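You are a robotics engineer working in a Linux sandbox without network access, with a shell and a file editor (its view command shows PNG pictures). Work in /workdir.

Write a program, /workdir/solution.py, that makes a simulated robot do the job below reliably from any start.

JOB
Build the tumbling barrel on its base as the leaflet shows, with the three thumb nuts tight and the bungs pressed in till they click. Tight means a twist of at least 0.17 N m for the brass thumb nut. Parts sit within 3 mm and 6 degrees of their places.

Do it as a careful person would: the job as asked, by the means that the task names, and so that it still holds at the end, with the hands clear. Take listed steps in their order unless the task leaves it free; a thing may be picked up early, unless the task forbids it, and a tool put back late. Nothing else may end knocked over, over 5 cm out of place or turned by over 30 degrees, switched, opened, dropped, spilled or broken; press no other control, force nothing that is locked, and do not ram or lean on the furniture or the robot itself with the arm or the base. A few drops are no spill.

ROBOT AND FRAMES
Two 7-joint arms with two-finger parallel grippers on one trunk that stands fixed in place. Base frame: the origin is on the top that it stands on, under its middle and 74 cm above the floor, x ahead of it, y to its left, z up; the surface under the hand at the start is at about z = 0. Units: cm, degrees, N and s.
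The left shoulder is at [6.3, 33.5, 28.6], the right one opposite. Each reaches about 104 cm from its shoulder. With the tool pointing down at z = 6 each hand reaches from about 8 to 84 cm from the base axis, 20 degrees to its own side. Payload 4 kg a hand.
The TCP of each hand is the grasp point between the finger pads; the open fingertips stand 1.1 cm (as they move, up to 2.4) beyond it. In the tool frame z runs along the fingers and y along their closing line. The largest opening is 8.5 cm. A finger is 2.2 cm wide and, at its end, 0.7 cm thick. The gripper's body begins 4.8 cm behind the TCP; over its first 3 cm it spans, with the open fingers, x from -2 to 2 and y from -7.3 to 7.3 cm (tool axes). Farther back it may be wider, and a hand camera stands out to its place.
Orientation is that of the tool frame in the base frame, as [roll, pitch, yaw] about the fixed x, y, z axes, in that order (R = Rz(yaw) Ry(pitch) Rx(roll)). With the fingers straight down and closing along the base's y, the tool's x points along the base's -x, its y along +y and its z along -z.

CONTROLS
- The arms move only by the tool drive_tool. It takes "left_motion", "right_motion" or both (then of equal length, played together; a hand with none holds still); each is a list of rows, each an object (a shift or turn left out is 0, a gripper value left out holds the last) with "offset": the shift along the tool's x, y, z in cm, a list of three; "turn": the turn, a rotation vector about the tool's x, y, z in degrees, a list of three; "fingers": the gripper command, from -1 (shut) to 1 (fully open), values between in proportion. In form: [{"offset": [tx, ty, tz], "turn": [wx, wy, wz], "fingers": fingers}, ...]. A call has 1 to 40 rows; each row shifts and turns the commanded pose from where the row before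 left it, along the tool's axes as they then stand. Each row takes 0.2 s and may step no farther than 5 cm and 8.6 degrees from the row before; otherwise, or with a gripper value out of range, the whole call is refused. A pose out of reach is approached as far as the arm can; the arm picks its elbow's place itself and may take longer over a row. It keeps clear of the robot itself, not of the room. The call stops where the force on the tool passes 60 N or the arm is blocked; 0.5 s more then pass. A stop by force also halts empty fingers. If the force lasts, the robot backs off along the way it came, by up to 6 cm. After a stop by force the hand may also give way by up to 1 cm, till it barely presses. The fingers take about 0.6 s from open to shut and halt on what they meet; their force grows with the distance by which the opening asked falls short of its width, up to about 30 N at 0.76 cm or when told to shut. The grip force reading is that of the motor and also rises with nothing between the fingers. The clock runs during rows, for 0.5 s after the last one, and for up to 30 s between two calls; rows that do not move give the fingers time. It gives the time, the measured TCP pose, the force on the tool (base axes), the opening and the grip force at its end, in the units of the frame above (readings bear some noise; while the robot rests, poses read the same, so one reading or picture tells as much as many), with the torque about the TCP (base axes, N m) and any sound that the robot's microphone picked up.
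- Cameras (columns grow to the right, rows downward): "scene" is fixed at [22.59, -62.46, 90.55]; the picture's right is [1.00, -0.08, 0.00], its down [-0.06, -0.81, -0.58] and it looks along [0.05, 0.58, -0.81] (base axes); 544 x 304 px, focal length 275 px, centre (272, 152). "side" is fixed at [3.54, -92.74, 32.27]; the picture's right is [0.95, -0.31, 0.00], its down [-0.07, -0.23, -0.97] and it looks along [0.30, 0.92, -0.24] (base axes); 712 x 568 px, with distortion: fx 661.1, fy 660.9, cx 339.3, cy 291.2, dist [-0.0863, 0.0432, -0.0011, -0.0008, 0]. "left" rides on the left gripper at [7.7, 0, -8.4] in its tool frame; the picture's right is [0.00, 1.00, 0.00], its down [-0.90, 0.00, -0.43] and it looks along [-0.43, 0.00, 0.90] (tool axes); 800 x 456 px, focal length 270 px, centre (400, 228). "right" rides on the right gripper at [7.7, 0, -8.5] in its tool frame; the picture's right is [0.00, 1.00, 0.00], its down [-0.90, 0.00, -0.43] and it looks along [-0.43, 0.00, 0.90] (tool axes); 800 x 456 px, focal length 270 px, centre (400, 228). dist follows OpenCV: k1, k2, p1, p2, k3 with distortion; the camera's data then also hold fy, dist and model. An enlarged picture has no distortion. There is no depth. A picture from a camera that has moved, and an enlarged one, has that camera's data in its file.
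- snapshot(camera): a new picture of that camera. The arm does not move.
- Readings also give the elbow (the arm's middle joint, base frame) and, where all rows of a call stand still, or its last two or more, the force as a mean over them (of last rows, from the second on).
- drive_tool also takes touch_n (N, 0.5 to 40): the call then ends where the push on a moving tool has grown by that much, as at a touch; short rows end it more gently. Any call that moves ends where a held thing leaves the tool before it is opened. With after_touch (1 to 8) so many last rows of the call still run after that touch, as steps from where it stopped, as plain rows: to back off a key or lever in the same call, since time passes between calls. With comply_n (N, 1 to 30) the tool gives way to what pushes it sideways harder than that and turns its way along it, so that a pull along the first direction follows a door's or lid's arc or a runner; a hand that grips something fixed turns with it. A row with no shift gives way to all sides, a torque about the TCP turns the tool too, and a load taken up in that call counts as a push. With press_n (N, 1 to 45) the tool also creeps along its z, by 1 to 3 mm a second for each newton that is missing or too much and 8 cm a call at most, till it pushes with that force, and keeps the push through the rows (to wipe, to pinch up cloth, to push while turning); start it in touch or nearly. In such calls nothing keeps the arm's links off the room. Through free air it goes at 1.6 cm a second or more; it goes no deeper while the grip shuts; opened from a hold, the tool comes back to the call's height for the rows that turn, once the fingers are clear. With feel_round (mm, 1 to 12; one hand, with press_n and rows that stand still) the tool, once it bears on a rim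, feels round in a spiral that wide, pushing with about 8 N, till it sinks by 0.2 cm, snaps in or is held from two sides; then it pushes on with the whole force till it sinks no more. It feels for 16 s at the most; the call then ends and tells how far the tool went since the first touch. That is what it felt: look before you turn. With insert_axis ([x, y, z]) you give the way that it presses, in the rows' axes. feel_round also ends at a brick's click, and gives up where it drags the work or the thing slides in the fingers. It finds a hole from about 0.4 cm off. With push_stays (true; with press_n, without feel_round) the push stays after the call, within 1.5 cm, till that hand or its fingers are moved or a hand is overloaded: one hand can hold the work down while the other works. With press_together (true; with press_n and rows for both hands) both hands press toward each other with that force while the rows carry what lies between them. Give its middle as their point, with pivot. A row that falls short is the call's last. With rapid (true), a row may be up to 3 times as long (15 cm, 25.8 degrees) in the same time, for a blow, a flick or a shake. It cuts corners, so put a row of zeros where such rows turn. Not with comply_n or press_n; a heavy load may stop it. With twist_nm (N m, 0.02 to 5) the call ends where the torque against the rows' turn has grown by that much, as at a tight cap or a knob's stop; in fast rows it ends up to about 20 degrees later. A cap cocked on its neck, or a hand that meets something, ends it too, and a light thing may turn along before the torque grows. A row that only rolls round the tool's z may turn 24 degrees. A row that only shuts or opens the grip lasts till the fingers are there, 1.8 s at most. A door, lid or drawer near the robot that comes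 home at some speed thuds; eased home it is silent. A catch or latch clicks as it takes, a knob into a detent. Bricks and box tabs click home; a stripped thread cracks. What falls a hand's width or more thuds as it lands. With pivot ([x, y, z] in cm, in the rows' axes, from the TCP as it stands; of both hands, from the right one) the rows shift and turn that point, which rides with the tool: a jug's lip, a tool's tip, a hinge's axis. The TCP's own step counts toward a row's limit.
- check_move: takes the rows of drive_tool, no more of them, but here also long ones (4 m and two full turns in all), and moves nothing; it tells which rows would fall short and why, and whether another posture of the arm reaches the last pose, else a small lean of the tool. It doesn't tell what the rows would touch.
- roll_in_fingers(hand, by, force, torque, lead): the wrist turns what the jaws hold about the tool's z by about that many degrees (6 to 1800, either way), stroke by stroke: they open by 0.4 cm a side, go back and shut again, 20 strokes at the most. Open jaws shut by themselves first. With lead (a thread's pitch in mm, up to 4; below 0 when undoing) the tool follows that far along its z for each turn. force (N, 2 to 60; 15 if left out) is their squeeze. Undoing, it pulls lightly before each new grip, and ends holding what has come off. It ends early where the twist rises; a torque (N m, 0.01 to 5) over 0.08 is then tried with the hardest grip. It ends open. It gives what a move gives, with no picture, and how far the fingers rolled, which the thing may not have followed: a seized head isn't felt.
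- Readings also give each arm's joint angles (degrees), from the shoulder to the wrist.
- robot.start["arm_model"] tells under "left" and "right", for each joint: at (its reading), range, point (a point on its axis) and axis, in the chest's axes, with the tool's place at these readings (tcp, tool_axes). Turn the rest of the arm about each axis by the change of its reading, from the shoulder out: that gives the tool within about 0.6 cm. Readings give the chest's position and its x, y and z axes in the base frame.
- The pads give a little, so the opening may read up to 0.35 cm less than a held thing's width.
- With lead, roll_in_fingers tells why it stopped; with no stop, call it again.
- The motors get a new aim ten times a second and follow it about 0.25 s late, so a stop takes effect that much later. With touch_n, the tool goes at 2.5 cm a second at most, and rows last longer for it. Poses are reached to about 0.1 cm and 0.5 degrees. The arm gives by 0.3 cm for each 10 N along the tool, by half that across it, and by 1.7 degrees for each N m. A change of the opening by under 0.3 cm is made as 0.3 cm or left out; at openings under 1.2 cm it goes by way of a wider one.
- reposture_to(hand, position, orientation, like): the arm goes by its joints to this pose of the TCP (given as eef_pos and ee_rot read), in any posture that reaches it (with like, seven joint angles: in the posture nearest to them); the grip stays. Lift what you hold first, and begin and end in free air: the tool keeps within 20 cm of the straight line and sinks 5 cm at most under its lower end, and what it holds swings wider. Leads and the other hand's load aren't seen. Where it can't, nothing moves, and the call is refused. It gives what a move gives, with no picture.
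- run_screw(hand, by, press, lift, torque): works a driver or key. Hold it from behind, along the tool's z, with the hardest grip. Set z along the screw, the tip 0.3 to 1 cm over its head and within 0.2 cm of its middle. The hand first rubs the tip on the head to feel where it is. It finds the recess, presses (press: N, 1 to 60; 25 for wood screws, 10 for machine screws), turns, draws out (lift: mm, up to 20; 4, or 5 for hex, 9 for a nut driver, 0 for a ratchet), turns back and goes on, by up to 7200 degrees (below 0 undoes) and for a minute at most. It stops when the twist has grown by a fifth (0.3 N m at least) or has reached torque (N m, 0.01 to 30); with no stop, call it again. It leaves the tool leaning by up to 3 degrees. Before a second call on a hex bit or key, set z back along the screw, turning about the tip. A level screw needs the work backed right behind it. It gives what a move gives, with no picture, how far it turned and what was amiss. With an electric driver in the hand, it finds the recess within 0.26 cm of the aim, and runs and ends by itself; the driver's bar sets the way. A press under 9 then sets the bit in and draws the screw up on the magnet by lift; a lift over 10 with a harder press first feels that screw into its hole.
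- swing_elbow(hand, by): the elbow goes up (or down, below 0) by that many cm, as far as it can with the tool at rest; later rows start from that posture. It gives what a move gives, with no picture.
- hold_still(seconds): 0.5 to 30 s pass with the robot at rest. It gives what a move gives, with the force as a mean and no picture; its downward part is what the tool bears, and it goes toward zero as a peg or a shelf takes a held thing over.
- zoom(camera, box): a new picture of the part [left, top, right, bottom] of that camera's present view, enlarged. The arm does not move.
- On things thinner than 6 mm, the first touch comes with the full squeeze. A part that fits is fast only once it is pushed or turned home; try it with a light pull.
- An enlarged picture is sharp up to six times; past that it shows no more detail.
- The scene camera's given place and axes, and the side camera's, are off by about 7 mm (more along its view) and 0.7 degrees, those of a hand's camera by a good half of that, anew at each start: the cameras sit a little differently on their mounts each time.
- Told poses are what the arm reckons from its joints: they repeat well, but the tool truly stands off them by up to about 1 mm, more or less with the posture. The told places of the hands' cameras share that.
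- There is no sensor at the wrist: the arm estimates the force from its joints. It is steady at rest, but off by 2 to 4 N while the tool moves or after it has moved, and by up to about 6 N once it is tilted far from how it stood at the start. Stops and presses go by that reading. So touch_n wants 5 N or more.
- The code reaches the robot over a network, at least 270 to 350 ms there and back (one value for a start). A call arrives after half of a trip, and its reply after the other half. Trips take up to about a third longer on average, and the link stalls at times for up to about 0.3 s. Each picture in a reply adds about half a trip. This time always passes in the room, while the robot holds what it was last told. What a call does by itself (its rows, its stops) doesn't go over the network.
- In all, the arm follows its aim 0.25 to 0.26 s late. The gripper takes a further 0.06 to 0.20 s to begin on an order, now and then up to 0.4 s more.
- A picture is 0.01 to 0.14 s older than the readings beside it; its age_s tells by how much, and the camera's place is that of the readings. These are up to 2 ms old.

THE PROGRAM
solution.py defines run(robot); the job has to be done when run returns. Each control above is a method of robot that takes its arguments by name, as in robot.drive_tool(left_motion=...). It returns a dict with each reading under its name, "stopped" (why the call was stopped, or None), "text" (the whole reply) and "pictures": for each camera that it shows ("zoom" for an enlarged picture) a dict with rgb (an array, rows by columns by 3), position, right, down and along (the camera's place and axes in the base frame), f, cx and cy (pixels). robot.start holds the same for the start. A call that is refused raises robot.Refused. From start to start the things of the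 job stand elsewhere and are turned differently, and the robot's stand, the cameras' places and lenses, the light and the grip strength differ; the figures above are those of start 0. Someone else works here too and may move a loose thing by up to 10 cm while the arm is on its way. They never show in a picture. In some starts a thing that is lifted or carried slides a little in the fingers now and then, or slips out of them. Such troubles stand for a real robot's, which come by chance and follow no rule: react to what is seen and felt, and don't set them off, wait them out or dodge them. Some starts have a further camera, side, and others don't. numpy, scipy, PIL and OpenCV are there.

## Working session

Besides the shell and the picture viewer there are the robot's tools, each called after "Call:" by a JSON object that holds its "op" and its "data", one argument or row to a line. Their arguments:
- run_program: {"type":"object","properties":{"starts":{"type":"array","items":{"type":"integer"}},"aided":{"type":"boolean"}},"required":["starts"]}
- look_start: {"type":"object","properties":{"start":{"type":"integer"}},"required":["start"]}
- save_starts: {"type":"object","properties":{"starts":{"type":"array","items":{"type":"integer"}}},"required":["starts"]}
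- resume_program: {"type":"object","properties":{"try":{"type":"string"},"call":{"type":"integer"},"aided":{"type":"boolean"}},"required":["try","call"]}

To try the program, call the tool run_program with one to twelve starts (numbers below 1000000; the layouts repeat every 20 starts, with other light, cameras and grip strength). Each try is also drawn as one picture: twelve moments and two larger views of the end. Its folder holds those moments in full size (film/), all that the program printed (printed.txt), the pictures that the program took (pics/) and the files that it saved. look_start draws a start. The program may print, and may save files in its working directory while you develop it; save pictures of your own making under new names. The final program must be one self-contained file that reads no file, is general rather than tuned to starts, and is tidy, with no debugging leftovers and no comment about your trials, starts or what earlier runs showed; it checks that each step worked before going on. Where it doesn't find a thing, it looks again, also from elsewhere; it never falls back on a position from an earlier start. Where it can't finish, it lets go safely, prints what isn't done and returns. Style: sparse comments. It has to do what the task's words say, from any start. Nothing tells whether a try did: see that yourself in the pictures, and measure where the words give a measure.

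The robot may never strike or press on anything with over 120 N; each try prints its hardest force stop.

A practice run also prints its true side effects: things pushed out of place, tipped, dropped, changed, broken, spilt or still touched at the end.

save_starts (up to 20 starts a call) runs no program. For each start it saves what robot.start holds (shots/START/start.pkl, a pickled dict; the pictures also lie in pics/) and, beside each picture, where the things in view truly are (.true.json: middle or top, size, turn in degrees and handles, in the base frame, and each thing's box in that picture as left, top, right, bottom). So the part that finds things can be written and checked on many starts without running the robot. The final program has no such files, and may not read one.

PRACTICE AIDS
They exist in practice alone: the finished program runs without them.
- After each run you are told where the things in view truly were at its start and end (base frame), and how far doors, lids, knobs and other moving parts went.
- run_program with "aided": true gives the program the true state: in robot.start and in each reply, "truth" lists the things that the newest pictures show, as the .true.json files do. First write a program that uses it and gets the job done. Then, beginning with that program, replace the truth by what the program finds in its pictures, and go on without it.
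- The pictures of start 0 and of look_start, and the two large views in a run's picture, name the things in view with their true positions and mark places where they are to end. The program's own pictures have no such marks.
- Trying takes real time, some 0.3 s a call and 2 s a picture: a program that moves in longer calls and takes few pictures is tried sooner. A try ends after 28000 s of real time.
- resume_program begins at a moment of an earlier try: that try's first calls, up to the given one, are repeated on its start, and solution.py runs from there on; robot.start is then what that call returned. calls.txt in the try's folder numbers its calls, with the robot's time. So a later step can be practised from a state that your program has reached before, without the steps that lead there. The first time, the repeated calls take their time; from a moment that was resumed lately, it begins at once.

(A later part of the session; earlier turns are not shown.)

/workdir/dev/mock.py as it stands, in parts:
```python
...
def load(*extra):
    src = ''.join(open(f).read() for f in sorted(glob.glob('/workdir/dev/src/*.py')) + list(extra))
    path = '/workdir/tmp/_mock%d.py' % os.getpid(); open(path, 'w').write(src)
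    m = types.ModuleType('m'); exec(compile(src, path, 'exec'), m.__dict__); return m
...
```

```bash
cd /workdir && cat dev/src/e_job.py
```

```text
# ---------------------------------------------------------------- the job

CARRY = 17.8
PITCHES = (0, 10, -10, 20, -20, 30, -30)
STILL = (0.35, 0.35, 0.03, 0.3, 0.3, 1.5)
SNUG = (0.5, 0.5, 0.4, 3, 3, 6)
NUDGES = [(0, 0), (0, 0), (0.12, 0), (-0.12, 0), (0, 0.12), (0, -0.12), (0.25, 0), (-0.25, 0)]


def circle(point, radius):
    return np.array([point + radius * unit(angle) for angle in range(0, 360, 30)])


class Job:
    def __init__(self, robot):
        self.arms = [Arm(robot, 'right'), Arm(robot, 'left')]
        self.arm, self.able = self.arms[0], []
        self.fixed = [Thing(COLUMN, raised(shift(*arm.shoulder), 0)) for arm in self.arms]
        self.built, self.loose = [], []

    @property
    def things(self):
        return self.fixed + self.built + self.loose

    def missing(self, kind):
        return sum(len(places) for other, places in STEPS if other is kind) - sum(thing.kind is kind for thing in self.things)

    def filled(self, kind, place):
        return any(part.kind is kind and apart(part.T, self.base.T @ place) < 1 for part in self.built)

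    # ------------------------------------------------------------ moving

    def clearance(self, points, skip=None):
        return min(thing.distance(points) for thing in self.things if thing is not skip)

    def cost(self, arm, T, opening, part=None, lift=0.0, least=0.05, limit=np.inf):
        """How awkward and how tight it is to bring the hand down to T from lift above it; infinite over the limit."""
        points = apply(T, hand_points(opening))
        if points[:, 2].min() < 0.03:
            return np.inf
        strain = max(arm.strain(T), arm.strain(shift(z=lift) @ T))
        if strain >= limit or part and part.distance(points) < 0.03:
            return np.inf
        clear = self.clearance(points, part)
        return strain + 2 * max(0, 1.2 - clear) if clear > least else np.inf

    def move(self, T, opening=None):
        """Takes the hand to T by the lowest clear way; with a load, it stays above T at the height of the way."""
        arm = self.arm
        points, cramped = hand_points(max(arm.opening, opening or 0)), arm.strain(arm.aim) == np.inf
        load = apply(arm.load.T, arm.load.kind.edges[::3, :3]) if arm.load else points[:0]
        for room, height, bulge in product((1.8, 0.7, 0.1), np.arange(min(arm.aim[2, 3], T[2, 3]), 48, 2), (0, -7, 7, -14)):
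            way = arm.way(T, height, bulge)
            easy = [arm.strain(P) < np.inf for P in way[1:]]
            if all(easy) or cramped and easy[-1] and easy == sorted(easy):
                path = np.array([np.r_[apply(P, points), apply(P, load) - 1.2 * UP] for P in way])
                path = np.linspace(path[:-1], path[1:], 3).reshape(-1, 3)
                if path[:, 2].min() > room and all(thing.distance(path) > room for thing in self.things):
                    return arm.go(*way, way[-1] if arm.load else T, opening=opening)
        raise Setback('there is no clear way')

    def rise(self):
        """Straight up and out of the work; there the arm may untwist."""
        arm = self.arm
        arm.drive([shift(z=2) @ arm.aim], step=1)
        arm.drive([raised(arm.aim, max(arm.aim[2, 3], 21))])
        if arm.twisted() and not arm.load:
            arm.drive([raised(arm.aim, max(arm.aim[2, 3], 27))])
            arm.reposture()

    def park(self):
        self.move(self.arm.home)
        if self.arm.twisted():
            self.arm.reposture()

    def use(self, arm):
        if arm is not self.arm:
            self.park()
            self.arm = arm

    # ------------------------------------------------------------ finding things

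    def survey(self):
        for self.arm in self.arms:
            self.arm.go(raised(self.arm.aim, max(self.arm.aim[2, 3], 32)))
        self.park()
        views = []
        for arm in self.arms:
            self.use(arm)
            for azimuth in np.array([-35, 0, 40]) * np.sign(arm.shoulder[1]):
                self.move(shift(*(arm.shoulder + 40 * unit(azimuth) + 13 * UP)) @ down(azimuth / 2, 8), 0.0)
                self.rise()
                views.append(arm.picture())
            (base, met), (rack, also) = sweep(BASE_TOPS, views, range(0, 120, 4)), sweep(RACK_TOPS, views, range(0, 360, 3))
            if met > 0.4 and also > 0.2:
                break
        else:
            raise Setback('the base and the rack are not to be seen')
        self.base = Thing(BASE, max((base @ rz(angle) for angle in BASE.turns), key=lambda T: T[:, 1] @ rack[:, 1]))
        self.built, self.able = [self.base], []
        self.furnish(rack)
        for arm in self.arms:
            if apart(self.base.T, shift(*arm.shoulder)) < 74:
                self.use(arm)
                self.calibrate()
        self.furnish(self.measure_rack())
        guesses = [(shift(y=y) @ self.leaflet.T, (2, 3, 0.05, 0.2, 0.5, 5), 0) for y in (-4, 0, 4)]
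        self.leaflet.T, _ = best_fit(LEAFLET, guesses, views, [], placed(self.leaflet.T[:3, 3], self.station))
        for view in views:
            self.notice(view)

    def furnish(self, rack):
        self.rack, self.station = Thing(RACK, rack), rack @ shift(y=-18)
        self.leaflet = Thing(LEAFLET, self.station @ shift(15.5, 1) @ rx(90))
        self.fixed[2:] = [self.rack, self.leaflet, Thing(FITTINGS, self.station)]
        self.loose = [Thing(kind, rack @ T) for kind, T in STOCK]

    def calibrate(self):
        arm, views = self.arm, []
        radial = self.base.T[:3, 3] - arm.shoulder
        azimuth, radius = heading(radial), norm(radial[:2])
        above = shift(*(self.base.T[:3, 3] + 22 * UP + (np.clip(radius, 33, 60) - radius) * unit(azimuth)))
        rim = np.r_[circle(self.base.at(0), 10.5), circle(self.base.at(0), 12)]
        for wrist, aside in ((90, 6), (0, -9), (0, 9), (-90, -6), (-45, 0), (45, 0)):
            self.move(above @ down(azimuth + wrist) @ shift(y=aside), WIDE)
            views.append(arm.picture(rim))
            if len(views) >= 4:
                shares, miss = calibrate(arm, views, self.base, self.things)
                if sum(share > 0.55 for share in shares) >= 4 and miss < 1.2:
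                    arm.wood = np.median(np.concatenate([view.hues_at(rim[view.shows(rim, self.things)]) for view in views]), 0)
                    return self.able.append(arm)

    def measure_rack(self):
        views, stocked = [], Thing(STOCKED, self.rack.T)
        for view in self.look_round(apply(self.rack.T, [0, 7, 11]), stocked.corners(), 14):
            views.append(view)
            if len(views) > 1:
                T, share = fit(stocked, views, (2, 2, 0.05, 0.1, 0.1, 4), pivot=stocked.T @ shift(y=7))
                if share > 0.45:
                    return T
        raise Setback('the rack is not to be made out')

    def look_round(self, point, frame, distance):
        """Views of a point from ever new sides, the easiest first; frame is what they are to show."""
        stands, sides = [], []
        for arm, yaw, pitch, more in product(self.able, range(0, 360, 30), (0, -20, 20, -40, 40), (0, 7, 14)):
            T = shift(*point) @ down(yaw, pitch) @ shift(z=-distance - more)
            stands.append((arm.strain(T) + abs(pitch) / 12 + more / 4 + 5 * (arm is not self.arm), arm, T))
        for cost, arm, T in sorted(stands, key=lambda stand: stand[0]):
            eye = (T @ MOUNT)[:3, 3]
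            side = (eye - point) / norm(eye - point)
            if (cost < np.inf and all(side @ other < 0.9 for other in sides) and self.cost(arm, T, WIDE, least=2) < np.inf
                    and not any(thing.hides(eye, np.array([point]))[0] for thing in self.things if thing.distance([point]) > 0)):
                with suppress(Setback):
                    self.use(arm)
                    self.move(T, WIDE)
                    sides.append(side)
                    yield arm.picture(frame)

    def sightings(self, kind, view):
        """Where patches of a kind's colour and size lie on the bench or on the barrel."""
        others, points = [thing for thing in self.things if thing in self.built or not thing.kind.hues], []
        for pixel, area in view.patches(kind):
            point = view.cast(pixel, 11.8 + kind.height / 2)
            if len(self.built) < 14 or norm((point - self.base.at())[:2]) > 9.7:
                point = view.cast(pixel, 0.2 + kind.height / 2)
            seen, on_bench = apply(inverse(view.camera), point), apply(inverse(self.station), point)[:2]
            area *= seen[2] ** 3 / norm(seen) / view.f ** 2 / (np.pi * kind.radius ** 2)
            if (0.3 < area < 1.8 and np.all((on_bench > BENCH[0]) & (on_bench < BENCH[1]))
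                    and view.shows(point[None], [thing for thing in others if thing.kind not in (RACK, BASE)])[0]):
                points.append(point)
        return points

    def notice(self, view, known=None):
        """Brings the list of the coloured parts up to date."""
        for kind in (PLATE, NUT, BUNG):
            points = self.sightings(kind, view)
            for part in [part for part in self.loose if part.kind is kind and part is not known]:
                others = [thing for thing in self.things if thing.kind is not kind]
                if all(norm(point - part.at()) > kind.radius for point in points) and view.shows(part.corners()[::9], others).all():
                    self.loose.remove(part)
            for point in points:
                if all(norm(part.at() - point) > 1.6 * kind.radius for part in self.things if part.kind is kind):
                    self.loose.append(Thing(kind, shift(*(point - (0.2 + kind.height / 2) * UP))))

    def search(self, kind, points):
        """Looks round each of the points for parts that aren't accounted for, and gives those it finds."""
        for point in points:
            known, views = list(self.loose), []
            for view in islice(self.look_round(point, np.r_[circle(point * [1, 1, 0], 17), [point]], 20), 4):
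                views.append(view)
                self.notice(view)
                if kind.hues and any(part.kind is kind and part not in known for part in self.loose):
                    break
            if not kind.hues and len(views) > 1:
                homes = [self.rack.T @ T for other, T in STOCK if other is kind]
                homes += [self.base.T @ T for other, places in STEPS if other is kind for T in places]
                homes = [T for T in homes if all(apart(T, part.T) > 1 for part in self.things if part.kind is kind)]
                guesses = [(T, SNUG, 0) for T in pick_out(kind, views, self.things)] + [(T, STILL, 0) for T in homes]
                T, share = best_fit(kind, guesses, views, self.things)
                if share > 0.4:
                    self.loose.append(Thing(kind, T))
            for part in [part for part in self.loose if part.kind is kind and part not in known]:
                if part in self.loose and self.examine(part):
                    yield part

    def examine(self, part):
        """Finds how a loose part lies from close views; False if it isn't there."""
        kind, views = part.kind, []
        self.loose.remove(part)
        around = np.r_[part.corners(), circle(part.at(), kind.radius + 2)]
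        top = np.r_[part.at()[:2], around[:, 2].max() - 1]
        for view in islice(self.look_round(top, around, 8 + max(kind.radius, kind.height / 2)), 4):
            views.append(view)
            for guesses in self.guesses(part, views) if len(views) > 1 else ():
                T, share = best_fit(kind, guesses, views, self.things)
                if share > 0.6 - 0.03 * len(views):
                    part.T, part.doubted = T, False
                    part.square_up()
                    self.loose.append(part)
                    self.notice(self.arm.picture(), part)
                    return True
        return False

    def guesses(self, part, views):
        """Lists of poses that a part may have, the likelier list first."""
        kind, half = part.kind, shift(z=-part.kind.height / 2)
        if not kind.hues:
            yield [(part.T, SNUG, 0), (part.T, (1.2, 1.2, 0.5, 6, 6, 15), 0.03)]
            return
        point = crossing(kind, views, part.at())
        if point is None:
            return
        if kind is PLATE:
            yield [(shift(*point[:2]) @ rz(yaw), (1.5, 1.5, 0.05, 0.3, 0.3, 12), 0) for yaw in range(0, 120, 20)]
            yield [(shift(*point) @ turn(12 * unit(side)) @ rz(yaw) @ half, (1.5, 1.5, 1.5, 10, 10, 22), 0)
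                   for side, yaw in product(range(0, 360, 60), (0, 40, 80))]
            return
        level = [(shift(*point) @ rx(flip) @ half, (0.45, 0.45, 0.5, 0.2, 0.2, 0.1), 0) for flip in (0, 180)]
        yield level + [(shift(*point) @ turn(tilt * unit(side)) @ half, (0.4, 0.4, 0.4, 22, 22, 0.1), 0.06)
                       for tilt, side in [(0, 0), *product((25, 70, 110, 155), range(0, 360, 45))]]

    def parts(self, kind):
        """Loose parts of a kind, each known to be there: one that fell, then the listed ones, then any on the bench."""
        dropped, self.arm.dropped = self.arm.dropped, None
        if dropped:
            yield from self.search(dropped.kind, [np.r_[dropped.at()[:2], 4]])
        for part in sorted((part for part in self.loose if part.kind is kind), key=lambda part: not part.doubted):
            if part in self.loose:
                if not (part.doubted or kind.hues) or self.examine(part):
                    yield part
                else:
                    yield from self.search(kind, [part.at()])
        for x, y in sorted(product((-24, 0, 24), (-48, -24, 0, 22, 40)), key=norm):
            if self.missing(kind) > 0:
                yield from self.search(kind, [apply(self.station, [x, y, 4])])

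    # ------------------------------------------------------------ taking parts

    def easiest_turn(self, arm, kind, G, goal, part=None):
        """The cost and the angle of the turn about the goal that best suits a hand at the pose G on the part."""
        best = np.inf, 0
        for angle in kind.turns:
            T = goal @ rz(angle) @ G
            extra = (kind is NUT) * abs(arm.polar(T)[3] - 80) / 20
            best = min(best, (extra + self.cost(arm, T, kind.width + 0.6, part, CARRY - goal[2, 3], limit=best[0] - extra), angle))
        return best

    def plan(self, part, goal):
        """The easiest way to take an upright part to the goal: the arm and its pose on the part, or None."""
        kind, best, plan = part.kind, np.inf, None
        for pitch, arm, yaw in product((0,) if kind in (NUT, BUNG) else PITCHES, self.able, kind.yaws):
            cost, G = abs(pitch) / 5 + 3.5 * (arm is not self.arm), kind.grasp(yaw, pitch)
            if cost < best:
                pick, angle = min((self.cost(arm, part.T @ rz(a) @ G, kind.width + 1.5, part, CARRY), a) for a in kind.turns)
                if cost + pick < best and (total := cost + pick + self.easiest_turn(arm, kind, G, goal, part)[0]) < best:
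                    best, plan = total, (arm, rz(angle) @ G)
        return plan

    def take(self, part, arm, G, width, slack=1.5):
        """Grips a part with the hand at the pose G on it, and lifts it a little."""
        self.use(arm)
        part.doubted, tips = True, (part.T @ G @ shift(z=TIP))[2, 3]
        self.move(shift(z=part.corners()[:, 2].max() + 2.5 - tips) @ part.T @ G, min(width + slack, WIDE))
        free = True
        for left in range(3, -1, -1):
            view = arm.picture(part.corners())
            T, share = fit(part, [view], STILL, self.things, shift(*part.T[:3, 3]))
            if share < 0.45:
                raise Setback(f'the {part.kind.name} has moved')
            part.T = T
            miss = inverse(view.tool) @ T @ G
            if norm(miss[:3, 3]) < (0.12 if free and left else 0.3):
                break
            if not (free and left):
                raise Setback('the fingers met something')
            free = arm.step(T @ G, view, touch_n=10)
        arm.grip(0.0)
        if abs(arm.opening - width) > 0.3:
            arm.grip(min(width + slack, WIDE))
            raise Setback('the grip failed')
        self.loose.remove(part)
        arm.load = Thing(part.kind, shift(x=miss[0, 3], z=miss[2, 3]) @ inverse(G))
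        arm.go(shift(z=2.5) @ arm.aim, step=0.8)

    def fetch(self, kind, place):
        """Takes a part so that it can go to its place, or brings one a step nearer to that."""
        goal, stuck = self.base.T @ place, None
        for part in self.parts(kind):
            if part.is_at(goal) and kind not in (NUT, BUNG):
                self.loose.remove(part)
                return self.built.append(part)
            if lean(part.T) < 5 and (plan := self.plan(part, goal)):
                return self.take(part, *plan, kind.width)
            if self.restage(part, (spot for spot in self.spots(part) if self.plan(Thing(kind, spot), goal))):
                return None
            stuck = stuck or part
        if not stuck:
            raise Trouble(f'no {kind.name} is to be found')
        for part in sorted(self.loose, key=lambda part: norm(part.at() - stuck.at())):
            if part is not stuck and norm(part.at() - stuck.at()) < 15 and self.restage(part, self.spots(part)):
                return None
        raise Trouble(f'no {kind.name} is within reach')

    def spots(self, part):
        """Free places on the bench, the handiest first."""
        kind, found, given = part.kind, [], []
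        for x, y in product(range(-28, 30, 4), range(-50, 40, 4)):
            T = self.station @ shift(x, y)
            area = np.concatenate([circle(T[:3, 3], r) for r in np.linspace(0, kind.radius + 2 + kind.height / 3, 4)])
            strain = min(arm.strain(T @ kind.grasp(heading(T[:3, 3] - arm.shoulder), 0)) + 3 * (arm is not self.arm) for arm in self.able)
            if strain < np.inf and self.clearance(area, part) > 2:
                found.append((strain + apart(T, part.T) / 15, T))
        for _, T in sorted(found, key=lambda spot: spot[0]):
            if all(apart(T, other) > 7 for other in given):
                given.append(T)
                yield T

    def pinches(self, part):
        """Ways to pinch a part as it lies and to turn it about the fingers' closing line, the plainest first:
        cost, the hand's turn on the part, the width, the part's turn when it is put down."""
        kind, found = part.kind, []
        rolls = {0: 0} if kind is PLATE else {0: 0, 90: 25, 270: 25} if kind.hues else {0: 0, 180: 0, 90: 25, 270: 25}
        for (yaw, width), spin, angle, roll in product(kind.holds.items(), kind.turns, range(0, 360, 15), rolls):
            F = part.T @ rz(spin + yaw) @ ry(angle)
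            first, last = 180 - lean(F), abs(wrap(angle + roll + 180))
            if first < 62 and last < 80 and abs(F[2, 1]) < 0.5:
                found.append(((first / 25) ** 2 + (last / 45) ** 2 + 10 * abs(F[2, 1]) + rolls[roll],
                              rz(spin + yaw) @ ry(angle), width, ry(roll) @ rz(-spin - yaw)))
        return sorted(found, key=lambda pinch: pinch[0])

    def restage(self, part, spots):
        """Puts a part on one of the spots to be taken anew: upright if that can be done in one go, else on its side."""
        kind, spots, best, plan = part.kind, list(islice(spots, 7)), np.inf, None
        for (cost, R, width, rest), arm, station in product(self.pinches(part), self.able, kind.stations):
            cost += 3 * (arm is not self.arm)
            if cost >= best:
                continue
            F = part.T @ shift(z=station) @ R
            for depth in (1.2, 0.8, 0.55, 0.33, 0.18, 0.0)[:4 if len(kind.turns) > 2 else 6]:
                T = shift(z=abs(F[2, 2]) + 0.8 * abs(F[2, 0]) - depth) @ F @ shift(z=1 - tip(width))
                pick = cost + 1.2 - depth + self.cost(arm, T, min(width + 1.1, WIDE), part, 12, limit=best - cost)
                if pick < best:
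                    break
            else:
                continue
            G, rest = inverse(part.T) @ T, raised(rest, -apply(rest, kind.corners)[:, 2].min())
            for (rank, spot), yaw in product(enumerate(spots), range(0, 360, 30)):
                goal, total = spot @ rz(yaw) @ rest, pick + rank / 5
                total += self.cost(arm, goal @ G, min(width + 0.8, WIDE), Thing(kind, goal), 10, limit=best - total)
                if total < best and self.clearance(apply(goal, kind.corners), part) > 1:
                    best, plan = total, (arm, G, width, goal)
        if plan:
            self.take(part, *plan[:3], 1.1)
            self.set_down(plan[3])
        return plan

    def set_down(self, goal):
        arm = self.arm
        self.move(shift(z=2) @ goal @ inverse(arm.load.T))
        for height in (0.8, -0.4):
            view = arm.picture(apply(arm.T, arm.load.corners()))
            self.fit_load(view)
            arm.step(shift(z=height) @ goal @ inverse(arm.load.T), view, touch_n=6)
        self.loose.append(self.let_go())
        self.rise()

    def let_go(self):
        arm = self.arm
        part, arm.load = Thing(arm.load.kind, arm.T @ arm.load.T), None
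        arm.grip(min(arm.opening + 0.7, WIDE))
        part.doubted = True
        return part

    # ------------------------------------------------------------ mounting parts

    def fit_load(self, view):
        """Finds how the part lies in the fingers: as before, or slid down, or swung too."""
        load, size = self.arm.load, self.arm.load.kind.height / 10
        T, pivot = view.tool @ load.T, placed(apply(view.tool, UP), rz(heading(view.tool[:3, 1]) - 90))
        guesses = [(T, (0.1 * size, 0.06, 0.1 * size, 0.3, 0.7, 0.3), 0),
                   (shift(z=-1.2 * size ** 0.5) @ T, (0.15 * size, 0.06, 1.3 * size ** 0.5, 0.3, 1.5, 0.3), 0.05),
                   (shift(z=-0.4) @ T, (0.5 * size, 0.1, 1.3 * size ** 0.5, 0.5, 6 / size ** 0.5, 0.5), 0.1)]
        T, share = best_fit(load.kind, guesses, [view], self.things, pivot)
        if share > 0.4:
            load.T = inverse(view.tool) @ T

    def follow_base(self, view, others=()):
        """Keeps track of the base, which stands loose, by itself or by the plate on it."""
        anchor = next((part for part in self.built if part.kind is PLATE), self.base)
        guesses = [(anchor.T, (0.25, 0.25, 0.02, 0.05, 0.05, 0.5), 0), (anchor.T, (1.5, 1.5, 0.02, 0.05, 0.05, 8), 0.12)]
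        T, share = best_fit(anchor.kind, guesses, [view], [*(thing for thing in self.things if thing is not anchor), *others])
        if share > 0.45:
            change = raised(shift(*T[:3, 3]) @ rz(heading(T[:, 0])), anchor.T[2, 3]) @ inverse(anchor.T)
            for part in self.built:
                part.T = change @ part.T
        return share

    def watch(self, place):
        """Looks at the held part and its place. Returns the view and the pose that the part is to reach."""
        arm, kind = self.arm, self.arm.load.kind
        view = arm.picture(np.r_[apply(arm.T, arm.load.corners()), circle((self.base.T @ place)[:3, 3], 5)])
        self.fit_load(view)
        held = [Thing(kind, view.tool @ arm.load.T)]
        if kind is not PLATE:
            self.follow_base(view, held)
        goal = self.base.T @ place
        if kind in (TUBE, NUT):
            rod = Thing(ROD, raised(goal, 0))
            T, share = fit(rod, [view], (0.25, 0.25, 0.01, 0.01, 0.01, 0.1), held + self.built[1:])
            if share > 0.5:
                goal = shift(*(T[:2, 3] - rod.T[:2, 3])) @ goal
        return view, goal

    def insert(self, place):
        arm, kind = self.arm, self.arm.load.kind
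        place = place @ rz(self.easiest_turn(arm, kind, inverse(arm.load.T), self.base.T @ place)[1])
        goal = self.base.T @ place
        aside = shift(*(0.8 * (kind in (VANE, STAVE)) * unit(heading(goal[:3, 3] - self.base.T[:3, 3]))))
        self.move(aside @ shift(z=kind.entry + 3) @ goal @ inverse(arm.load.T))
        view, goal = self.watch(place)
        if (view.tool @ arm.load.T)[2, 3] > goal[2, 3] + kind.entry + 6:
            arm.step(aside @ shift(z=kind.entry + 3) @ goal @ inverse(arm.load.T), view, touch_n=10)
            view, goal = self.watch(place)
        seat = {NUT: self.screw_on, BUNG: self.press_in}.get(kind, self.slide_in)
        for nudge in NUDGES:
            for _ in range(3):
                free = arm.step(shift(z=kind.entry + 0.6) @ goal @ inverse(arm.load.T), view, touch_n=10)
                view, goal = self.watch(place)
                if free and abs((view.tool @ arm.load.T)[2, 3] - goal[2, 3] - kind.entry - 0.6) < 0.4:
                    break
            if seat(place, view, shift(*(arm.T[:3, :2] @ nudge)[:2]) @ goal):
                return self.check(kind, place)
            view, goal = self.watch(place)
        raise Setback(f'the {kind.name} does not go in')

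    def slide_in(self, place, view, goal):
        arm = self.arm
        for force in (10, 22):
            arm.step(shift(z=-0.2) @ goal @ inverse(arm.load.T), view, touch_n=force)
            view, goal = self.watch(place)
            short = (view.tool @ arm.load.T)[2, 3] - goal[2, 3]
            if short < 0.35:
                return self.let_go()
            if short > arm.load.kind.entry - 0.3:
                break
        return None

    def screw_on(self, place, view, goal):
        arm = self.arm
        arm.step(goal @ inverse(arm.load.T), view, touch_n=6)
        start, arm.load = shift(*goal[:3, 3]) @ down(heading(arm.aim[:, 0])), None
        for angle in (300, 900, 900, 900, 900):
            if arm.roll(angle):
                return True
            arm.go(*arm.way(raised(start, arm.T[2, 3]), 0))
        raise Setback('the nut does not get tight')

    def press_in(self, place, view, goal):
        arm = self.arm
        arm.step(goal @ inverse(arm.load.T), view, touch_n=6)
        arm.drive([arm.aim] * 8, press_n=25, feel_round=3)
        arm.aim = arm.T
        return 'snap' in arm.reply.get('heard', '') and self.let_go()

    def check(self, kind, place):
        """Looks at a part that was let go at its place."""
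        arm, part = self.arm, Thing(kind, self.base.T @ place)
        arm.drive([shift(z=2) @ arm.aim], step=1)
        arm.drive([shift(z=kind.height - kind.level) @ arm.aim], step=3)
        view = arm.picture(np.r_[part.corners(), circle(part.at(0), 5)])
        if kind is not PLATE:
            self.follow_base(view, [part])
        goal = part.T = self.base.T @ place
        tilt = kind.height / 8
        part.T, share = fit(part, [view], (0.2, 0.2, 0.05, tilt, tilt, 1), self.things, goal)
        self.rise()
        self.loose.append(part)
        if not (share > 0.5 and part.is_at(goal) or self.examine(part) and part.is_at(goal)):
            arm.dropped = None if part in self.loose else part
            raise Setback(f'the {kind.name} does not sit in its place')
        self.loose.remove(part)
        self.built.append(part)
        if kind is PLATE:
            self.base.T = raised(part.T @ inverse(place), 0)

    def mount(self, kind, place):
        for _ in range(20):
            try:
                self.insert(place) if self.arm.load else self.fetch(kind, place)
            except Setback as setback:
                print(f'{kind.name}: {setback}')
                with suppress(Setback):
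                    self.rise()
            if self.filled(kind, place):
                return
        raise Trouble(f'a {kind.name} could not be mounted')

    def build(self):
        self.survey()
        for kind, places in STEPS:
            for place in places:
                self.mount(kind, place)


def run(robot):
    job = Job(robot)
    try:
        job.build()
        print('The barrel is built.')
    except (Trouble, Setback) as trouble:
        print(f'Not done: {trouble}.')
    with suppress(Setback):
        job.park()
```

```bash
cd /workdir && cat dev/dbg.py dev/f3.py dev/x6.py dev/x7.py dev/data.py dev/p1.py
```

```text
import pickle as _pk, time as _time, traceback as _tb
np.set_printoptions(suppress=True, precision=2, linewidth=250)
_TRUTH, _CALLS, _TAG, _JOB = [None], [0], [''], [None]
def _wrap(robot):
    for name in ('drive_tool', 'reposture_to', 'roll_in_fingers', 'snapshot', 'zoom', 'hold_still'):
        def make(f, name):
            def g(**kw):
                r = f(**kw)
                _CALLS[0] += 1
                if 'truth' in r: _TRUTH[0] = r['truth']
                if 'clock' in r and name not in ('snapshot', 'zoom'):
                    h = kw.get('hand') or ('left' if 'left_motion' in kw else 'right')
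                    extra = [l[:110] for l in r['text'].split('\n') if not l.startswith(('left_', 'right_', 'chest', 'clock', 'left joints', 'right joints', 'truth', 'head pan', 'stops so far'))]
                    opts = {k: v for k, v in kw.items() if k not in ('left_motion', 'right_motion', 'hand', 'position', 'orientation', 'like')}
                    _log('  #%d %.0f %s %s' % (_CALLS[0], r['clock'], h[0], name[:5]), len(kw.get(h + '_motion', [])), opts or '', np.array(r[h + '_eef_pos']), np.array(r[h + '_ee_rot']), 'F', np.array(r[h + '_ft_force']), 'op', r[h + '_opening'], 'q', np.round(r[h + '_joint angles']).astype(int), extra or '')
                return r
            return g
        setattr(robot, name, make(getattr(robot, name), name))
def _log(*a):
    with open('log.txt', 'a') as f: print(*a, file=f)
def _dump(name, d):
    with open(name, 'ab') as f: _pk.dump(d, f)
_vi = View.__init__
def _vinit(self, arm, picture):
    _vi(self, arm, picture)
    d = {k: v for k, v in picture.items() if k != 'rgb'}
    job = _JOB[0]
    d.update(png=cv2.imencode('.jpg', np.asarray(picture['rgb'])[:, :, ::-1], [cv2.IMWRITE_JPEG_QUALITY, 96, cv2.IMWRITE_JPEG_SAMPLING_FACTOR, cv2.IMWRITE_JPEG_SAMPLING_FACTOR_444])[1],
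             hand=arm.name, opening=arm.opening, tag=_TAG[0], truth=_TRUTH[0], call=_CALLS[0], error=arm.error, T=arm.T, wood=arm.wood,
             world={k: [(t.kind.name, t.T) for t in getattr(job, k)] for k in ('fixed', 'built', 'loose')} if job else None)
    self.call = _CALLS[0]
    _dump('views.pkl', d)
View.__init__ = _vinit
def _pose(T): return '%s yaw %.1f lean %.1f' % (T[:3, 3], heading(T[:, 0]), lean(T))
def _true(kind, T):
    if not _TRUTH[0]: return ''
    c = apply(T, [0, 0, kind.height / 2])
    t = min((t for t in _TRUTH[0] if kind.name in t['name']), key=lambda t: norm(np.array(t['centre']) - c), default=None)
    return 'ERR %s tilt %s' % (c - t['centre'], t['tilt']) if t and norm(np.array(t['centre']) - c) < 4 else ''
_fit, _best, _depth = fit, best_fit, [0]
def fit(thing, views, spread, others=(), pivot=None):
    T, share = _fit(thing, views, spread, others, pivot)
    _dump('fits.pkl', dict(calls=[v.call for v in views], kind=thing.kind.name, T0=thing.T, spread=spread, T=T, share=share, pivot=pivot, tag=_TAG[0], errors=[v.arm.error for v in views],
                           others=[(o.kind.name, o.T) for o in others if o is not thing]))
    if _depth[0]: _SH.append(share)
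    elif _TAG[0] != 'calibrate': _log('    fit', [v.call for v in views], _TAG[0], thing.kind.name, '%.2f' % share, _pose(T), 'moved', T[:3, 3] - thing.T[:3, 3], _true(thing.kind, T))
    return T, share
_SH = []
def best_fit(kind, guesses, views, others, pivot=None):
    _depth[0] += 1; _SH.clear()
    T, share = _best(kind, guesses, views, others, pivot)
    _depth[0] -= 1
    _log('    best', [v.call for v in views], _TAG[0], kind.name, '%.2f' % share, np.array(_SH[:8]), _pose(T), 'moved', T[:3, 3] - guesses[0][0][:3, 3], _true(kind, T))
    return T, share
def _trace(name):
    f = getattr(Job, name)
    def g(self, *a, **k):
        old, _TAG[0], _JOB[0] = _TAG[0], name, self
        show = lambda x: x.name if isinstance(x, (Kind, Arm)) else x.kind.name + ' ' + _pose(x.T) if isinstance(x, Thing) else _pose(x) if isinstance(x, np.ndarray) and x.shape == (4, 4) else ''
        if name not in ('watch',): _log('>' if name != 'mount' else '=====', name, *map(show, a), 'cpu %.0f' % _time.process_time())
        try:
            r = f(self, *a, **k)
            if name == 'calibrate': _log('  error', self.arm.error[:3, 3], rotation(self.arm.error), 'base', _pose(self.base.T), self.arm.wood, [a.name for a in self.able])
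            if name in ('examine', 'restage'): _log('  ->', name, bool(r), 'cpu %.0f' % _time.process_time())
            if name == 'survey': _log('  loose', [(t.kind.name, t.T[:2, 3].round(1).tolist()) for t in self.loose[13:]])
            if name == 'watch': _log('  watch off', (r[0].tool @ self.arm.load.T)[:3, 3] - r[1][:3, 3], 'rot', rotation(r[0].tool @ self.arm.load.T @ inverse(r[1])))
            return r
        except (Setback, Trouble) as e:
            _log('!!!', name, type(e).__name__, e); raise
        finally:
            _TAG[0] = old
    setattr(Job, name, g)
for _n in ('survey', 'calibrate', 'measure_rack', 'examine', 'take', 'restage', 'set_down', 'watch', 'insert', 'slide_in', 'screw_on', 'press_in', 'check', 'mount', 'inspect', 'recover', 'right'):
    if hasattr(Job, _n): _trace(_n)
_search = Job.search
def _s(self, kind, points):
    _log('> search', kind.name, np.array(points), 'cpu %.0f' % _time.process_time()); _TAG[0] = 'search'
    yield from _search(self, kind, points)
Job.search = _s
_run = run
def run(robot):
    _wrap(robot)
    try:
        _run(robot)
    finally:
        if _TRUTH[0]: _log('ALL', [(t['name'][-5:], t['centre'], t['tilt']) for t in _TRUTH[0]])
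import sys; sys.path.insert(0,'/workdir/dev')
from data import *
S=module()
def pads():
    line=[(-1.1,0,-3.5),(-1.1,0,-0.6),(-0.92,0,-0.18),(-0.5,0,0),(0.5,0,0),(0.98,0,-0.25),(0.98,0.7,-0.25)]
    marks=[]
    for s in (-1,1):
        P=[(x,s*(4.26+y),z+S.tip(8.52)) for x,y,z in line]; n=[0,-s,0]
        for a,b in zip(P,P[1:]): marks+=S.edge(a,b,n,n)[::1 if S.norm(np.subtract(a,b))>.65 else 3]
    return S.Kind('pads',[S.Solid(S.oblong(-1,1,-5,5),-9,-8)],plain=True,marks=marks)
K=pads(); out=[]; ims=[]
import json
from PIL import Image
def one(v):
    v.fingers=[]; t=S.Thing(K,v.tool)
    T,share=S.fit(t,[v],(1,1,1,.1,.1,1),pivot=v.tool)
    d=S.inverse(v.tool)@T; return T,[*d[:3,3],S.rotation(d)[2],share]
for n in range(20):
    A=arms(S,n); st=pickle.load(open(f'shots/{n}/start.pkl','rb'))
    for h in A:
        v=S.View(A[h],st['pictures'][h]); T,r=one(v); out.append(r)
        if n<4: ims.append(draw(v,[S.Thing(K,T)])[240:440,250:550])
out=np.array(out); print(out.mean(0),out.std(0),np.sort(out[:,4])[:8])
grid(ims,4,'a.png',1.2)
for n in (57,58,59,60,62,63,67,68):
    A=arms(S,n); R=recs(f'024_start{n}')
    for h in A:
        e=[d['error'] for d in R if d['hand']==h and d['tag']=='watch']
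        if e:
            p=json.load(open(f'runs/024_start{n}/pics/000_{h}.json')); p['rgb']=np.array(Image.open(f'runs/024_start{n}/pics/000_{h}.png').convert('RGB'))
            A[h].error=e[0]; print(n,h,np.array(one(S.View(A[h],p))[1]))

def run(robot):
    _wrap(robot)
    arm = Arm(robot, 'left' if robot.start['left_opening'] < 3.6 else 'right')
    def show(tag):
        print(tag, arm.T[:3, 3], rotation(inverse(P) @ arm.T), arm.reply[arm.name + '_ft_force'], arm.reply.get('heard'), arm.reply['stopped'], [(t['centre'], t['tilt']) for t in (_TRUTH[0] or []) if 'plate' in t['name']])
    P = arm.aim
    show('start')
    for r in (0.1, 0.2, 0.3):
        C = arm.aim
        arm.drive([shift(*(r * unit(a))) @ C for a in range(0, 720, 45)] + [C], press_n=12)
        arm.aim = raised(C, arm.T[2, 3])
        arm.picture(apply(arm.T, [[10, 10, 3], [-10, -10, 3]])); show('circle %.1f' % r)
    arm.grip(4.2); arm.go(shift(z=3) @ arm.aim); arm.picture(); show('end')

def run(robot):
    _wrap(robot)
    arm = Arm(robot, 'right')
    P = shift(36.49, -1.40, 15.7) @ down(120)
    def show(tag):
        print(tag, (arm.T[:3, 3] - P[:3, 3]).round(2), rotation(inverse(P) @ arm.T).round(1), 'aim', (arm.aim[:3, 3] - P[:3, 3]).round(2), arm.reply['right_ft_force'], arm.reply.get('heard') or '', [l[:200] for l in arm.reply['text'].split('\n') if 'since' in l] or '')
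    for dx, dy in ((0, 0), (0, 0.15), (0, 0.3), (0, 0.45), (-0.2, 0), (0.2, 0), (0, -0.2)):
        Q = shift(dx, dy) @ P
        arm.drive([Q]); show('at %s %s' % (dx, dy))
        arm.drive([shift(z=-0.9) @ Q], step=0.2, touch_n=6); show('   touch')
        arm.drive([Q])
    for dx, dy in ((0, 0.35), (0, 0)):
        Q = shift(dx, dy, -0.2) @ P
        arm.drive([Q]); show('at %s %s' % (dx, dy))
        arm.drive([arm.aim] * 8, press_n=8, feel_round=4); show('   feel')
        arm.aim = arm.T
        arm.drive([shift(z=0.5) @ arm.aim])
import pickle,glob,sys,numpy as np,cv2
sys.path.insert(0,'/workdir')
np.set_printoptions(suppress=True,precision=2,linewidth=200)
def recs(run):
    out=[]
    with open(glob.glob('/workdir/runs/'+run)[0]+'/views.pkl','rb') as f:
        while True:
            try: d=pickle.load(f)
            except EOFError: break
            d['rgb']=cv2.imdecode(d['png'],1)[:,:,::-1].copy(); out.append(d)
    return out
def module(*names):
    import types
    src=''.join(open(f).read() for f in sorted(glob.glob('/workdir/dev/src/*.py')))
    open('/workdir/tmp/_mod.py','w').write(src)
    m=types.ModuleType('m'); exec(compile(src,'/workdir/tmp/_mod.py','exec'),m.__dict__); return m
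class Rb: pass
def arms(S,n=0):
    r=Rb(); r.start=pickle.load(open(f'/workdir/shots/{n%20}/start.pkl','rb'))
    return {h:S.Arm(r,h) for h in ('left','right')}
def view(S,A,d):
    a=A[d['hand']]; a.opening=d['opening']; v=S.View(a,d); v.rec=d; return v
def grid(ims,cols,out,scale=1):
    ims=[cv2.resize(np.clip(i,0,255).astype(np.uint8),None,fx=scale,fy=scale,interpolation=cv2.INTER_AREA if scale<1 else cv2.INTER_CUBIC) for i in ims]
    h=max(i.shape[0] for i in ims); w=max(i.shape[1] for i in ims)
    M=np.zeros(((len(ims)+cols-1)//cols*h,cols*w,3),np.uint8)
    for k,i in enumerate(ims): M[k//cols*h:k//cols*h+i.shape[0],k%cols*w:k%cols*w+i.shape[1]]=i if i.ndim==3 else i[...,None]
    cv2.imwrite('/workdir/tmp/'+out,M[:,:,::-1])
LAY={0:(0,0),1:(5,-30),2:(0,-65),3:(0,-10),4:(0,-25),5:(5,0),6:(5,-10),7:(5,-20),8:(0,-10),9:(0,-25),10:(5,-5),11:(5,0),12:(5,-10),13:(5,10),14:(5,-20),15:(5,-10),16:(-5,-10),17:(5,-10),18:(0,-25),19:(5,-10)}
def trueB(n): return np.array([31.5+LAY[n%20][0],LAY[n%20][1],0.])
def draw(v,things,others=(),col=(0,255,0),im=None):
    im=np.clip(v.rgb,0,255).astype(np.uint8).copy() if im is None else im
    for t in things:
        p,d=v.outline(t,[o for o in others if o is not t])
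        for x,y in v.project(p@t.T[:3,:3].T+t.T[:3,3]): cv2.circle(im,(int(x*16),int(y*16)),20,col,-1,cv2.LINE_AA,4)
    return im
def kinds(S): return {k.name:k for k in vars(S).values() if isinstance(k,S.Kind)}
def things(S,l):
    K=kinds(S); return [S.Thing(K[n],T) for n,T in l]
def job_at(S,n,rec):
    r=Rb(); r.start=pickle.load(open(f'/workdir/shots/{n%20}/start.pkl','rb')); J=S.Job(r)
    for k in ('fixed','built','loose'): setattr(J,k,things(S,rec['world'][k]))
    J.base=J.built[0]; J.rack=J.fixed[2]; J.station=J.rack.T@S.shift(y=-18); J.arm=next(a for a in J.arms if a.name==rec['hand'])
    J.able=[a for a in J.arms if S.apart(J.base.T,S.shift(*a.shoulder))<74]
    J.arm.T=J.arm.aim=rec['T']; J.arm.error=rec['error']; J.arm.wood=rec['wood']; J.arm.opening=rec['opening']; J.arm.q=J.arm.joints(rec['T'])
    return J
def fits(run):
    out=[]
    with open(glob.glob('/workdir/runs/'+run)[0]+'/fits.pkl','rb') as f:
        while True:
            try: out.append(pickle.load(f))
            except EOFError: return out
import sys; sys.path.insert(0,'/workdir/dev')
from data import *
S=module(); R={d['call']:d for d in recs('024_start62')}
J=job_at(S,62,R[72]); arm=J.arm
part=min((p for p in J.loose if p.kind is S.VANE),key=lambda p:p.T[0,3]+100*(p.T[0,3]<24)); goal=J.base.T@S.STEPS[1][1][1]; k=S.VANE
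print(part.T[:3,3],goal[:3,3])
for pitch in S.PITCHES:
    G=k.grasp(0,pitch)
    print(pitch,[ '%.1f/%.1f'%(J.cost(arm,part.T@S.rz(a)@G,2,part,S.CARRY),arm.strain(part.T@S.rz(a)@G)) for a in k.turns],
      ['%.1f/%.1f/%.1f %s'%(J.cost(arm,goal@S.rz(a)@G,1.1,part,17),arm.strain(goal@S.rz(a)@G),J.clearance(S.apply(goal@S.rz(a)@G,S.hand_points(1.1)),part),arm.joints(goal@S.rz(a)@G).round()) for a in k.turns])
J=job_at(S,62,R[109]); arm=J.arm
G=S.shift(0,2.42,8.84)@S.rz(90)@S.ry(0)
P=S.Thing(k,[t for n,t in R[109]['world']['loose'] if n=='vane'][-1]); G=S.inverse(P.T)@arm.T
T=S.shift(11.45,-59.01,2)@S.rz(150)@G
for h in (12,20,30):
    print(h); print(np.array([np.r_[arm.strain(W),arm.joints(W)] for W in arm.way(T,h)])[::2].round())
```

```bash
cd /workdir && grep -h "roll_" runs/024_start57/log.txt | cut -c1-420 | head -8; grep -h "roll_" runs/024_start59/log.txt | sed 's/.*\] \[/[/' | sort | uniq -c | sort -rn | head -8; grep -h "roll_" runs/024_start58/log.txt | cut -c1-420 | head -4; python3 - <<'E'
import json
print([(t['name'],t.get('centre'),{k:v for k,v in t.items() if k not in('name','centre','box','size')}) for t in (lambda d: d if isinstance(d,list) else d.get('things',d))(json.load(open('/workdir/shots/0/pics/000_scene.true.json')))][:40])
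E
cat runs/026*/printed.txt | head -30
```

```text
  #349 696 r roll_ 0 {'by': 300, 'force': 15, 'torque': 0.25, 'lead': 1.0} [36.49 -1.53 14.95] [180.    0.2  -0.3] F [-1.1  0.4  1.6] op 3.8 q [ 58  28  18 102 -11  52 -36] ['fingers rolled: 300.0', 'strokes: 3']
  #351 764 r roll_ 0 {'by': 900, 'force': 15, 'torque': 0.25, 'lead': 1.0} [36.48 -1.48 14.72] [179.6   0.4 -60.7] F [-1.4 -1.  -0.3] op 3.8 q [ 65  30  29 102 -18  53 -89] ['fingers rolled: 900.0', 'strokes: 6']
  #353 833 r roll_ 0 {'by': 900, 'force': 15, 'torque': 0.25, 'lead': 1.0} [36.52 -1.54 14.55] [179.9  -0.3 -60.3] F [-2.8  2.   1.6] op 3.8 q [ 66  30  29 103 -17  52 -90] ['fingers rolled: 900.0', 'strokes: 6']
  #355 855 r roll_ 0 {'by': 900, 'force': 15, 'torque': 0.25, 'lead': 1.0} [36.5  -1.45 14.6 ] [179.9   0.1  74.1] F [-0.7 -1.3  1.2] op 3.76 q [ 40  29  -9 102   6  50  23] ['fingers rolled: 98.0', 'strokes: 3', 'stopped: the twist at the wrist rose to the torque asked for']
  #396 950 r roll_ 0 {'by': 300, 'force': 15, 'torque': 0.25, 'lead': 1.0} [ 29.1  -14.18  14.92] [ 179.9    0.1 -179.5] F [-2.4 -1.9  0.2] op 3.76 q [  97   27   78  128  -35   52 -176] ['fingers rolled: 300.0', 'strokes: 2']
  #398 1026 r roll_ 0 {'by': 900, 'force': 15, 'torque': 0.25, 'lead': 1.0} [ 29.09 -14.31  14.65] [-179.4    0.2  -58.9] F [-1.7 -0.8  1.3] op 3.76 q [ 71  14  39 128 -14  41 -81] ['fingers rolled: 900.0', 'strokes: 6']
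  #400 1098 r roll_ 0 {'by': 900, 'force': 15, 'torque': 0.25, 'lead': 1.0} [ 29.1  -14.29  14.41] [179.6   0.4 -58.8] F [-2.3 -1.4  1.3] op 3.76 q [ 70  15  38 128 -14  42 -80] ['fingers rolled: 900.0', 'strokes: 6']
  #402 1118 r roll_ 0 {'by': 900, 'force': 15, 'torque': 0.25, 'lead': 1.0} [ 29.07 -14.29  14.38] [179.9   0.1  23.3] F [-0.5 -2.6  0.1] op 3.76 q [ 52  13  15 127  -5  40  -9] ['fingers rolled: 72.0', 'strokes: 3', 'stopped: the twist at the wrist rose to the torque asked for']
      6 ['fingers rolled: 900.0', 'strokes: 6']
      4 ['fingers rolled: 0.0', 'strokes: 0', 'stopped: the jaws are shut, and hold nothing']
      2 ['fingers rolled: 300.0', 'strokes: 3']
      1 ['heard: thud', 'fingers rolled: 290.0', 'strokes: 2', 'stopped: the grip shut on nothing']
      1 ['fingers rolled: 79.0', 'strokes: 3', 'stopped: the twist at the wrist rose to the torque asked for']
      1 ['fingers rolled: 374.0', 'strokes: 4', 'stopped: the twist at the wrist rose to the torque asked for']
      1 ['fingers rolled: 354.0', 'strokes: 4', 'stopped: the twist at the wrist rose to the torque asked for']
      1 ['fingers rolled: 300.0', 'strokes: 2']
[('wooden stave', [21.5, 18.0, 5.6], {'yaw': -90.0, 'tilt': 0, 'foot_top_z': [0.6, 10.6]}), ('wooden stave', [25.5, 18.0, 5.6], {'yaw': -90.0, 'tilt': 0, 'foot_top_z': [0.6, 10.6]}), ('wooden stave', [29.5, 18.0, 5.6], {'yaw': -90.0, 'tilt': 0, 'foot_top_z': [0.6, 10.6]}), ('wooden stave', [33.5, 18.0, 5.6], {'yaw': -90.0, 'tilt': 0, 'foot_top_z': [0.6, 10.6]}), ('wooden stave', [37.5, 18.0, 5.6], {'yaw': -90.0, 'tilt': 0, 'foot_top_z': [0.6, 10.6]}), ('wooden stave', [41.5, 18.0, 5.6], {'yaw': -90.0, 'tilt': 0, 'foot_top_z': [0.6, 10.6]}), ('blue vane', [21.5, 27.5, 5.5], {'yaw': -90.0, 'tilt': 0, 'foot_top_z': [0.6, 10.4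]}), ('blue vane', [26.0, 27.5, 5.5], {'yaw': -90.0, 'tilt': 0, 'foot_top_z': [0.6, 10.4]}), ('blue vane', [30.5, 27.5, 5.5], {'yaw': -90.0, 'tilt': 0, 'foot_top_z': [0.6, 10.4]}), ('six-sided axle', [39.0, 27.5, 7.6], {'yaw': -90.0, 'tilt': 0, 'foot_top_z': [0.6, 14.6]}), ('spacer tube', [24.5, 34.4, 5.6], {'yaw': -90.0, 'tilt': 0, 'foot_top_z': [0.6, 10.6]}), ('spacer tube', [31.5, 34.4, 5.6], {'yaw': -90.0, 'tilt': 0, 'foot_top_z': [0.6, 10.6]}), ('spacer tube', [38.5, 34.4, 5.6], {'yaw': -90.0, 'tilt': 0, 'foot_top_z': [0.6, 10.6]}), ('green end plate', [23.4, -25.3, 1.9], {'yaw': -86.0, 'tilt': 0, 'foot_top_z': [0.0, 3.8]}), ('brass thumb nut', [54.3, -25.1, 0.8], {'yaw': 86.0, 'tilt': 0, 'foot_top_z': [0.0, 1.5]}), ('orange bung', [43.5, -43.7, 1.2], {'yaw': 137.0, 'tilt': 0, 'foot_top_z': [0.0, 2.4]})]
at 0 0 [0.04 0.   0.02] [ 0.3  0.1 -0. ] aim [0. 0. 0.] [-1.2, -1.4, -1.5]  
   touch [-0.02 -0.04 -0.73] [0.3 0.1 0.1] aim [ 0.   0.  -0.9] [-4.2, -4.1, 1.8]  
at 0 0.15 [0.01 0.2  0.03] [0.  0.1 0. ] aim [0.   0.15 0.  ] [1.7, -1.6, -0.2]  
   touch [ 0.05  0.18 -0.49] [0.  0.1 0. ] aim [ 0.    0.15 -0.49] [-2.2, -1.9, 0.3]  
at 0 0.3 [ 0.01  0.34 -0.05] [0.  0.1 0. ] aim [0.  0.3 0. ] [-0.5, -1.7, -1.1]  
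   touch [ 0.02  0.33 -0.5 ] [0.  0.1 0. ] aim [ 0.   0.3 -0.5] [-0.4, -0.9, 0.8]  
at 0 0.45 [0.01 0.49 0.  ] [0.  0.1 0. ] aim [0.   0.45 0.  ] [0.7, -1.3, -1.1]  
   touch [ 0.01  0.5  -0.48] [0.  0.1 0. ] aim [ 0.    0.45 -0.48] [0.5, -2.1, 0.4]  
at -0.2 0 [-0.18  0.06  0.  ] [-0.1  0.2  0. ] aim [-0.2  0.   0. ] [-0.9, -1.4, -1.1]  
   touch [-0.16  0.07 -0.72] [0.  0.2 0. ] aim [-0.2   0.   -0.72] [-0.4, -1.1, 1.4]  
at 0.2 0 [ 0.3   0.33 -0.01] [-0.5  0.4 -0.1] aim [0.2 0.  0. ] [-1.1, -1.3, 1.1]  
   touch [ 0.2   0.11 -0.7 ] [-0.   0.2  0. ] aim [ 0.2  0.  -0.7] [-1.2, -1.1, 0.2]  
at 0 -0.2 [ 0.06 -0.17  0.02] [-0.   0.2  0. ] aim [ 0.  -0.2  0. ] [1.7, -0.7, -0.3]  
   touch [ 0.05 -0.18 -0.45] [0.  0.1 0. ] aim [ 0.   -0.2  -0.45] [-0.1, -0.8, 0.0]  
at 0 0.35 [ 0.01  0.43 -0.24] [-0.   0.1  0.1] aim [ 0.    0.35 -0.2 ] [-2.2, -1.8, 0.8]  
   feel [ 0.17  0.14 -0.77] [-0.1 -0.1  0.2] aim [ 0.17  0.14 -0.77] [-0.5, -3.2, 1.5]  ['the right tool went since the first touch: [0.12, -0.26, -0.29]']
at 0 0 [-0.12  0.09 -0.69] [-0.   0.2  0.1] aim [ 0.   0.  -0.2] [0.3, 0.8, -9.6]  
   feel [-0.25  0.24 -0.96] [-0.   0.5  0.9] aim [ 0.   0.  -0.2] [2.2, -1.1, 5.4]  ['the right tool went since the first touch: [-0.11, 0.11, -0.21]']
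```

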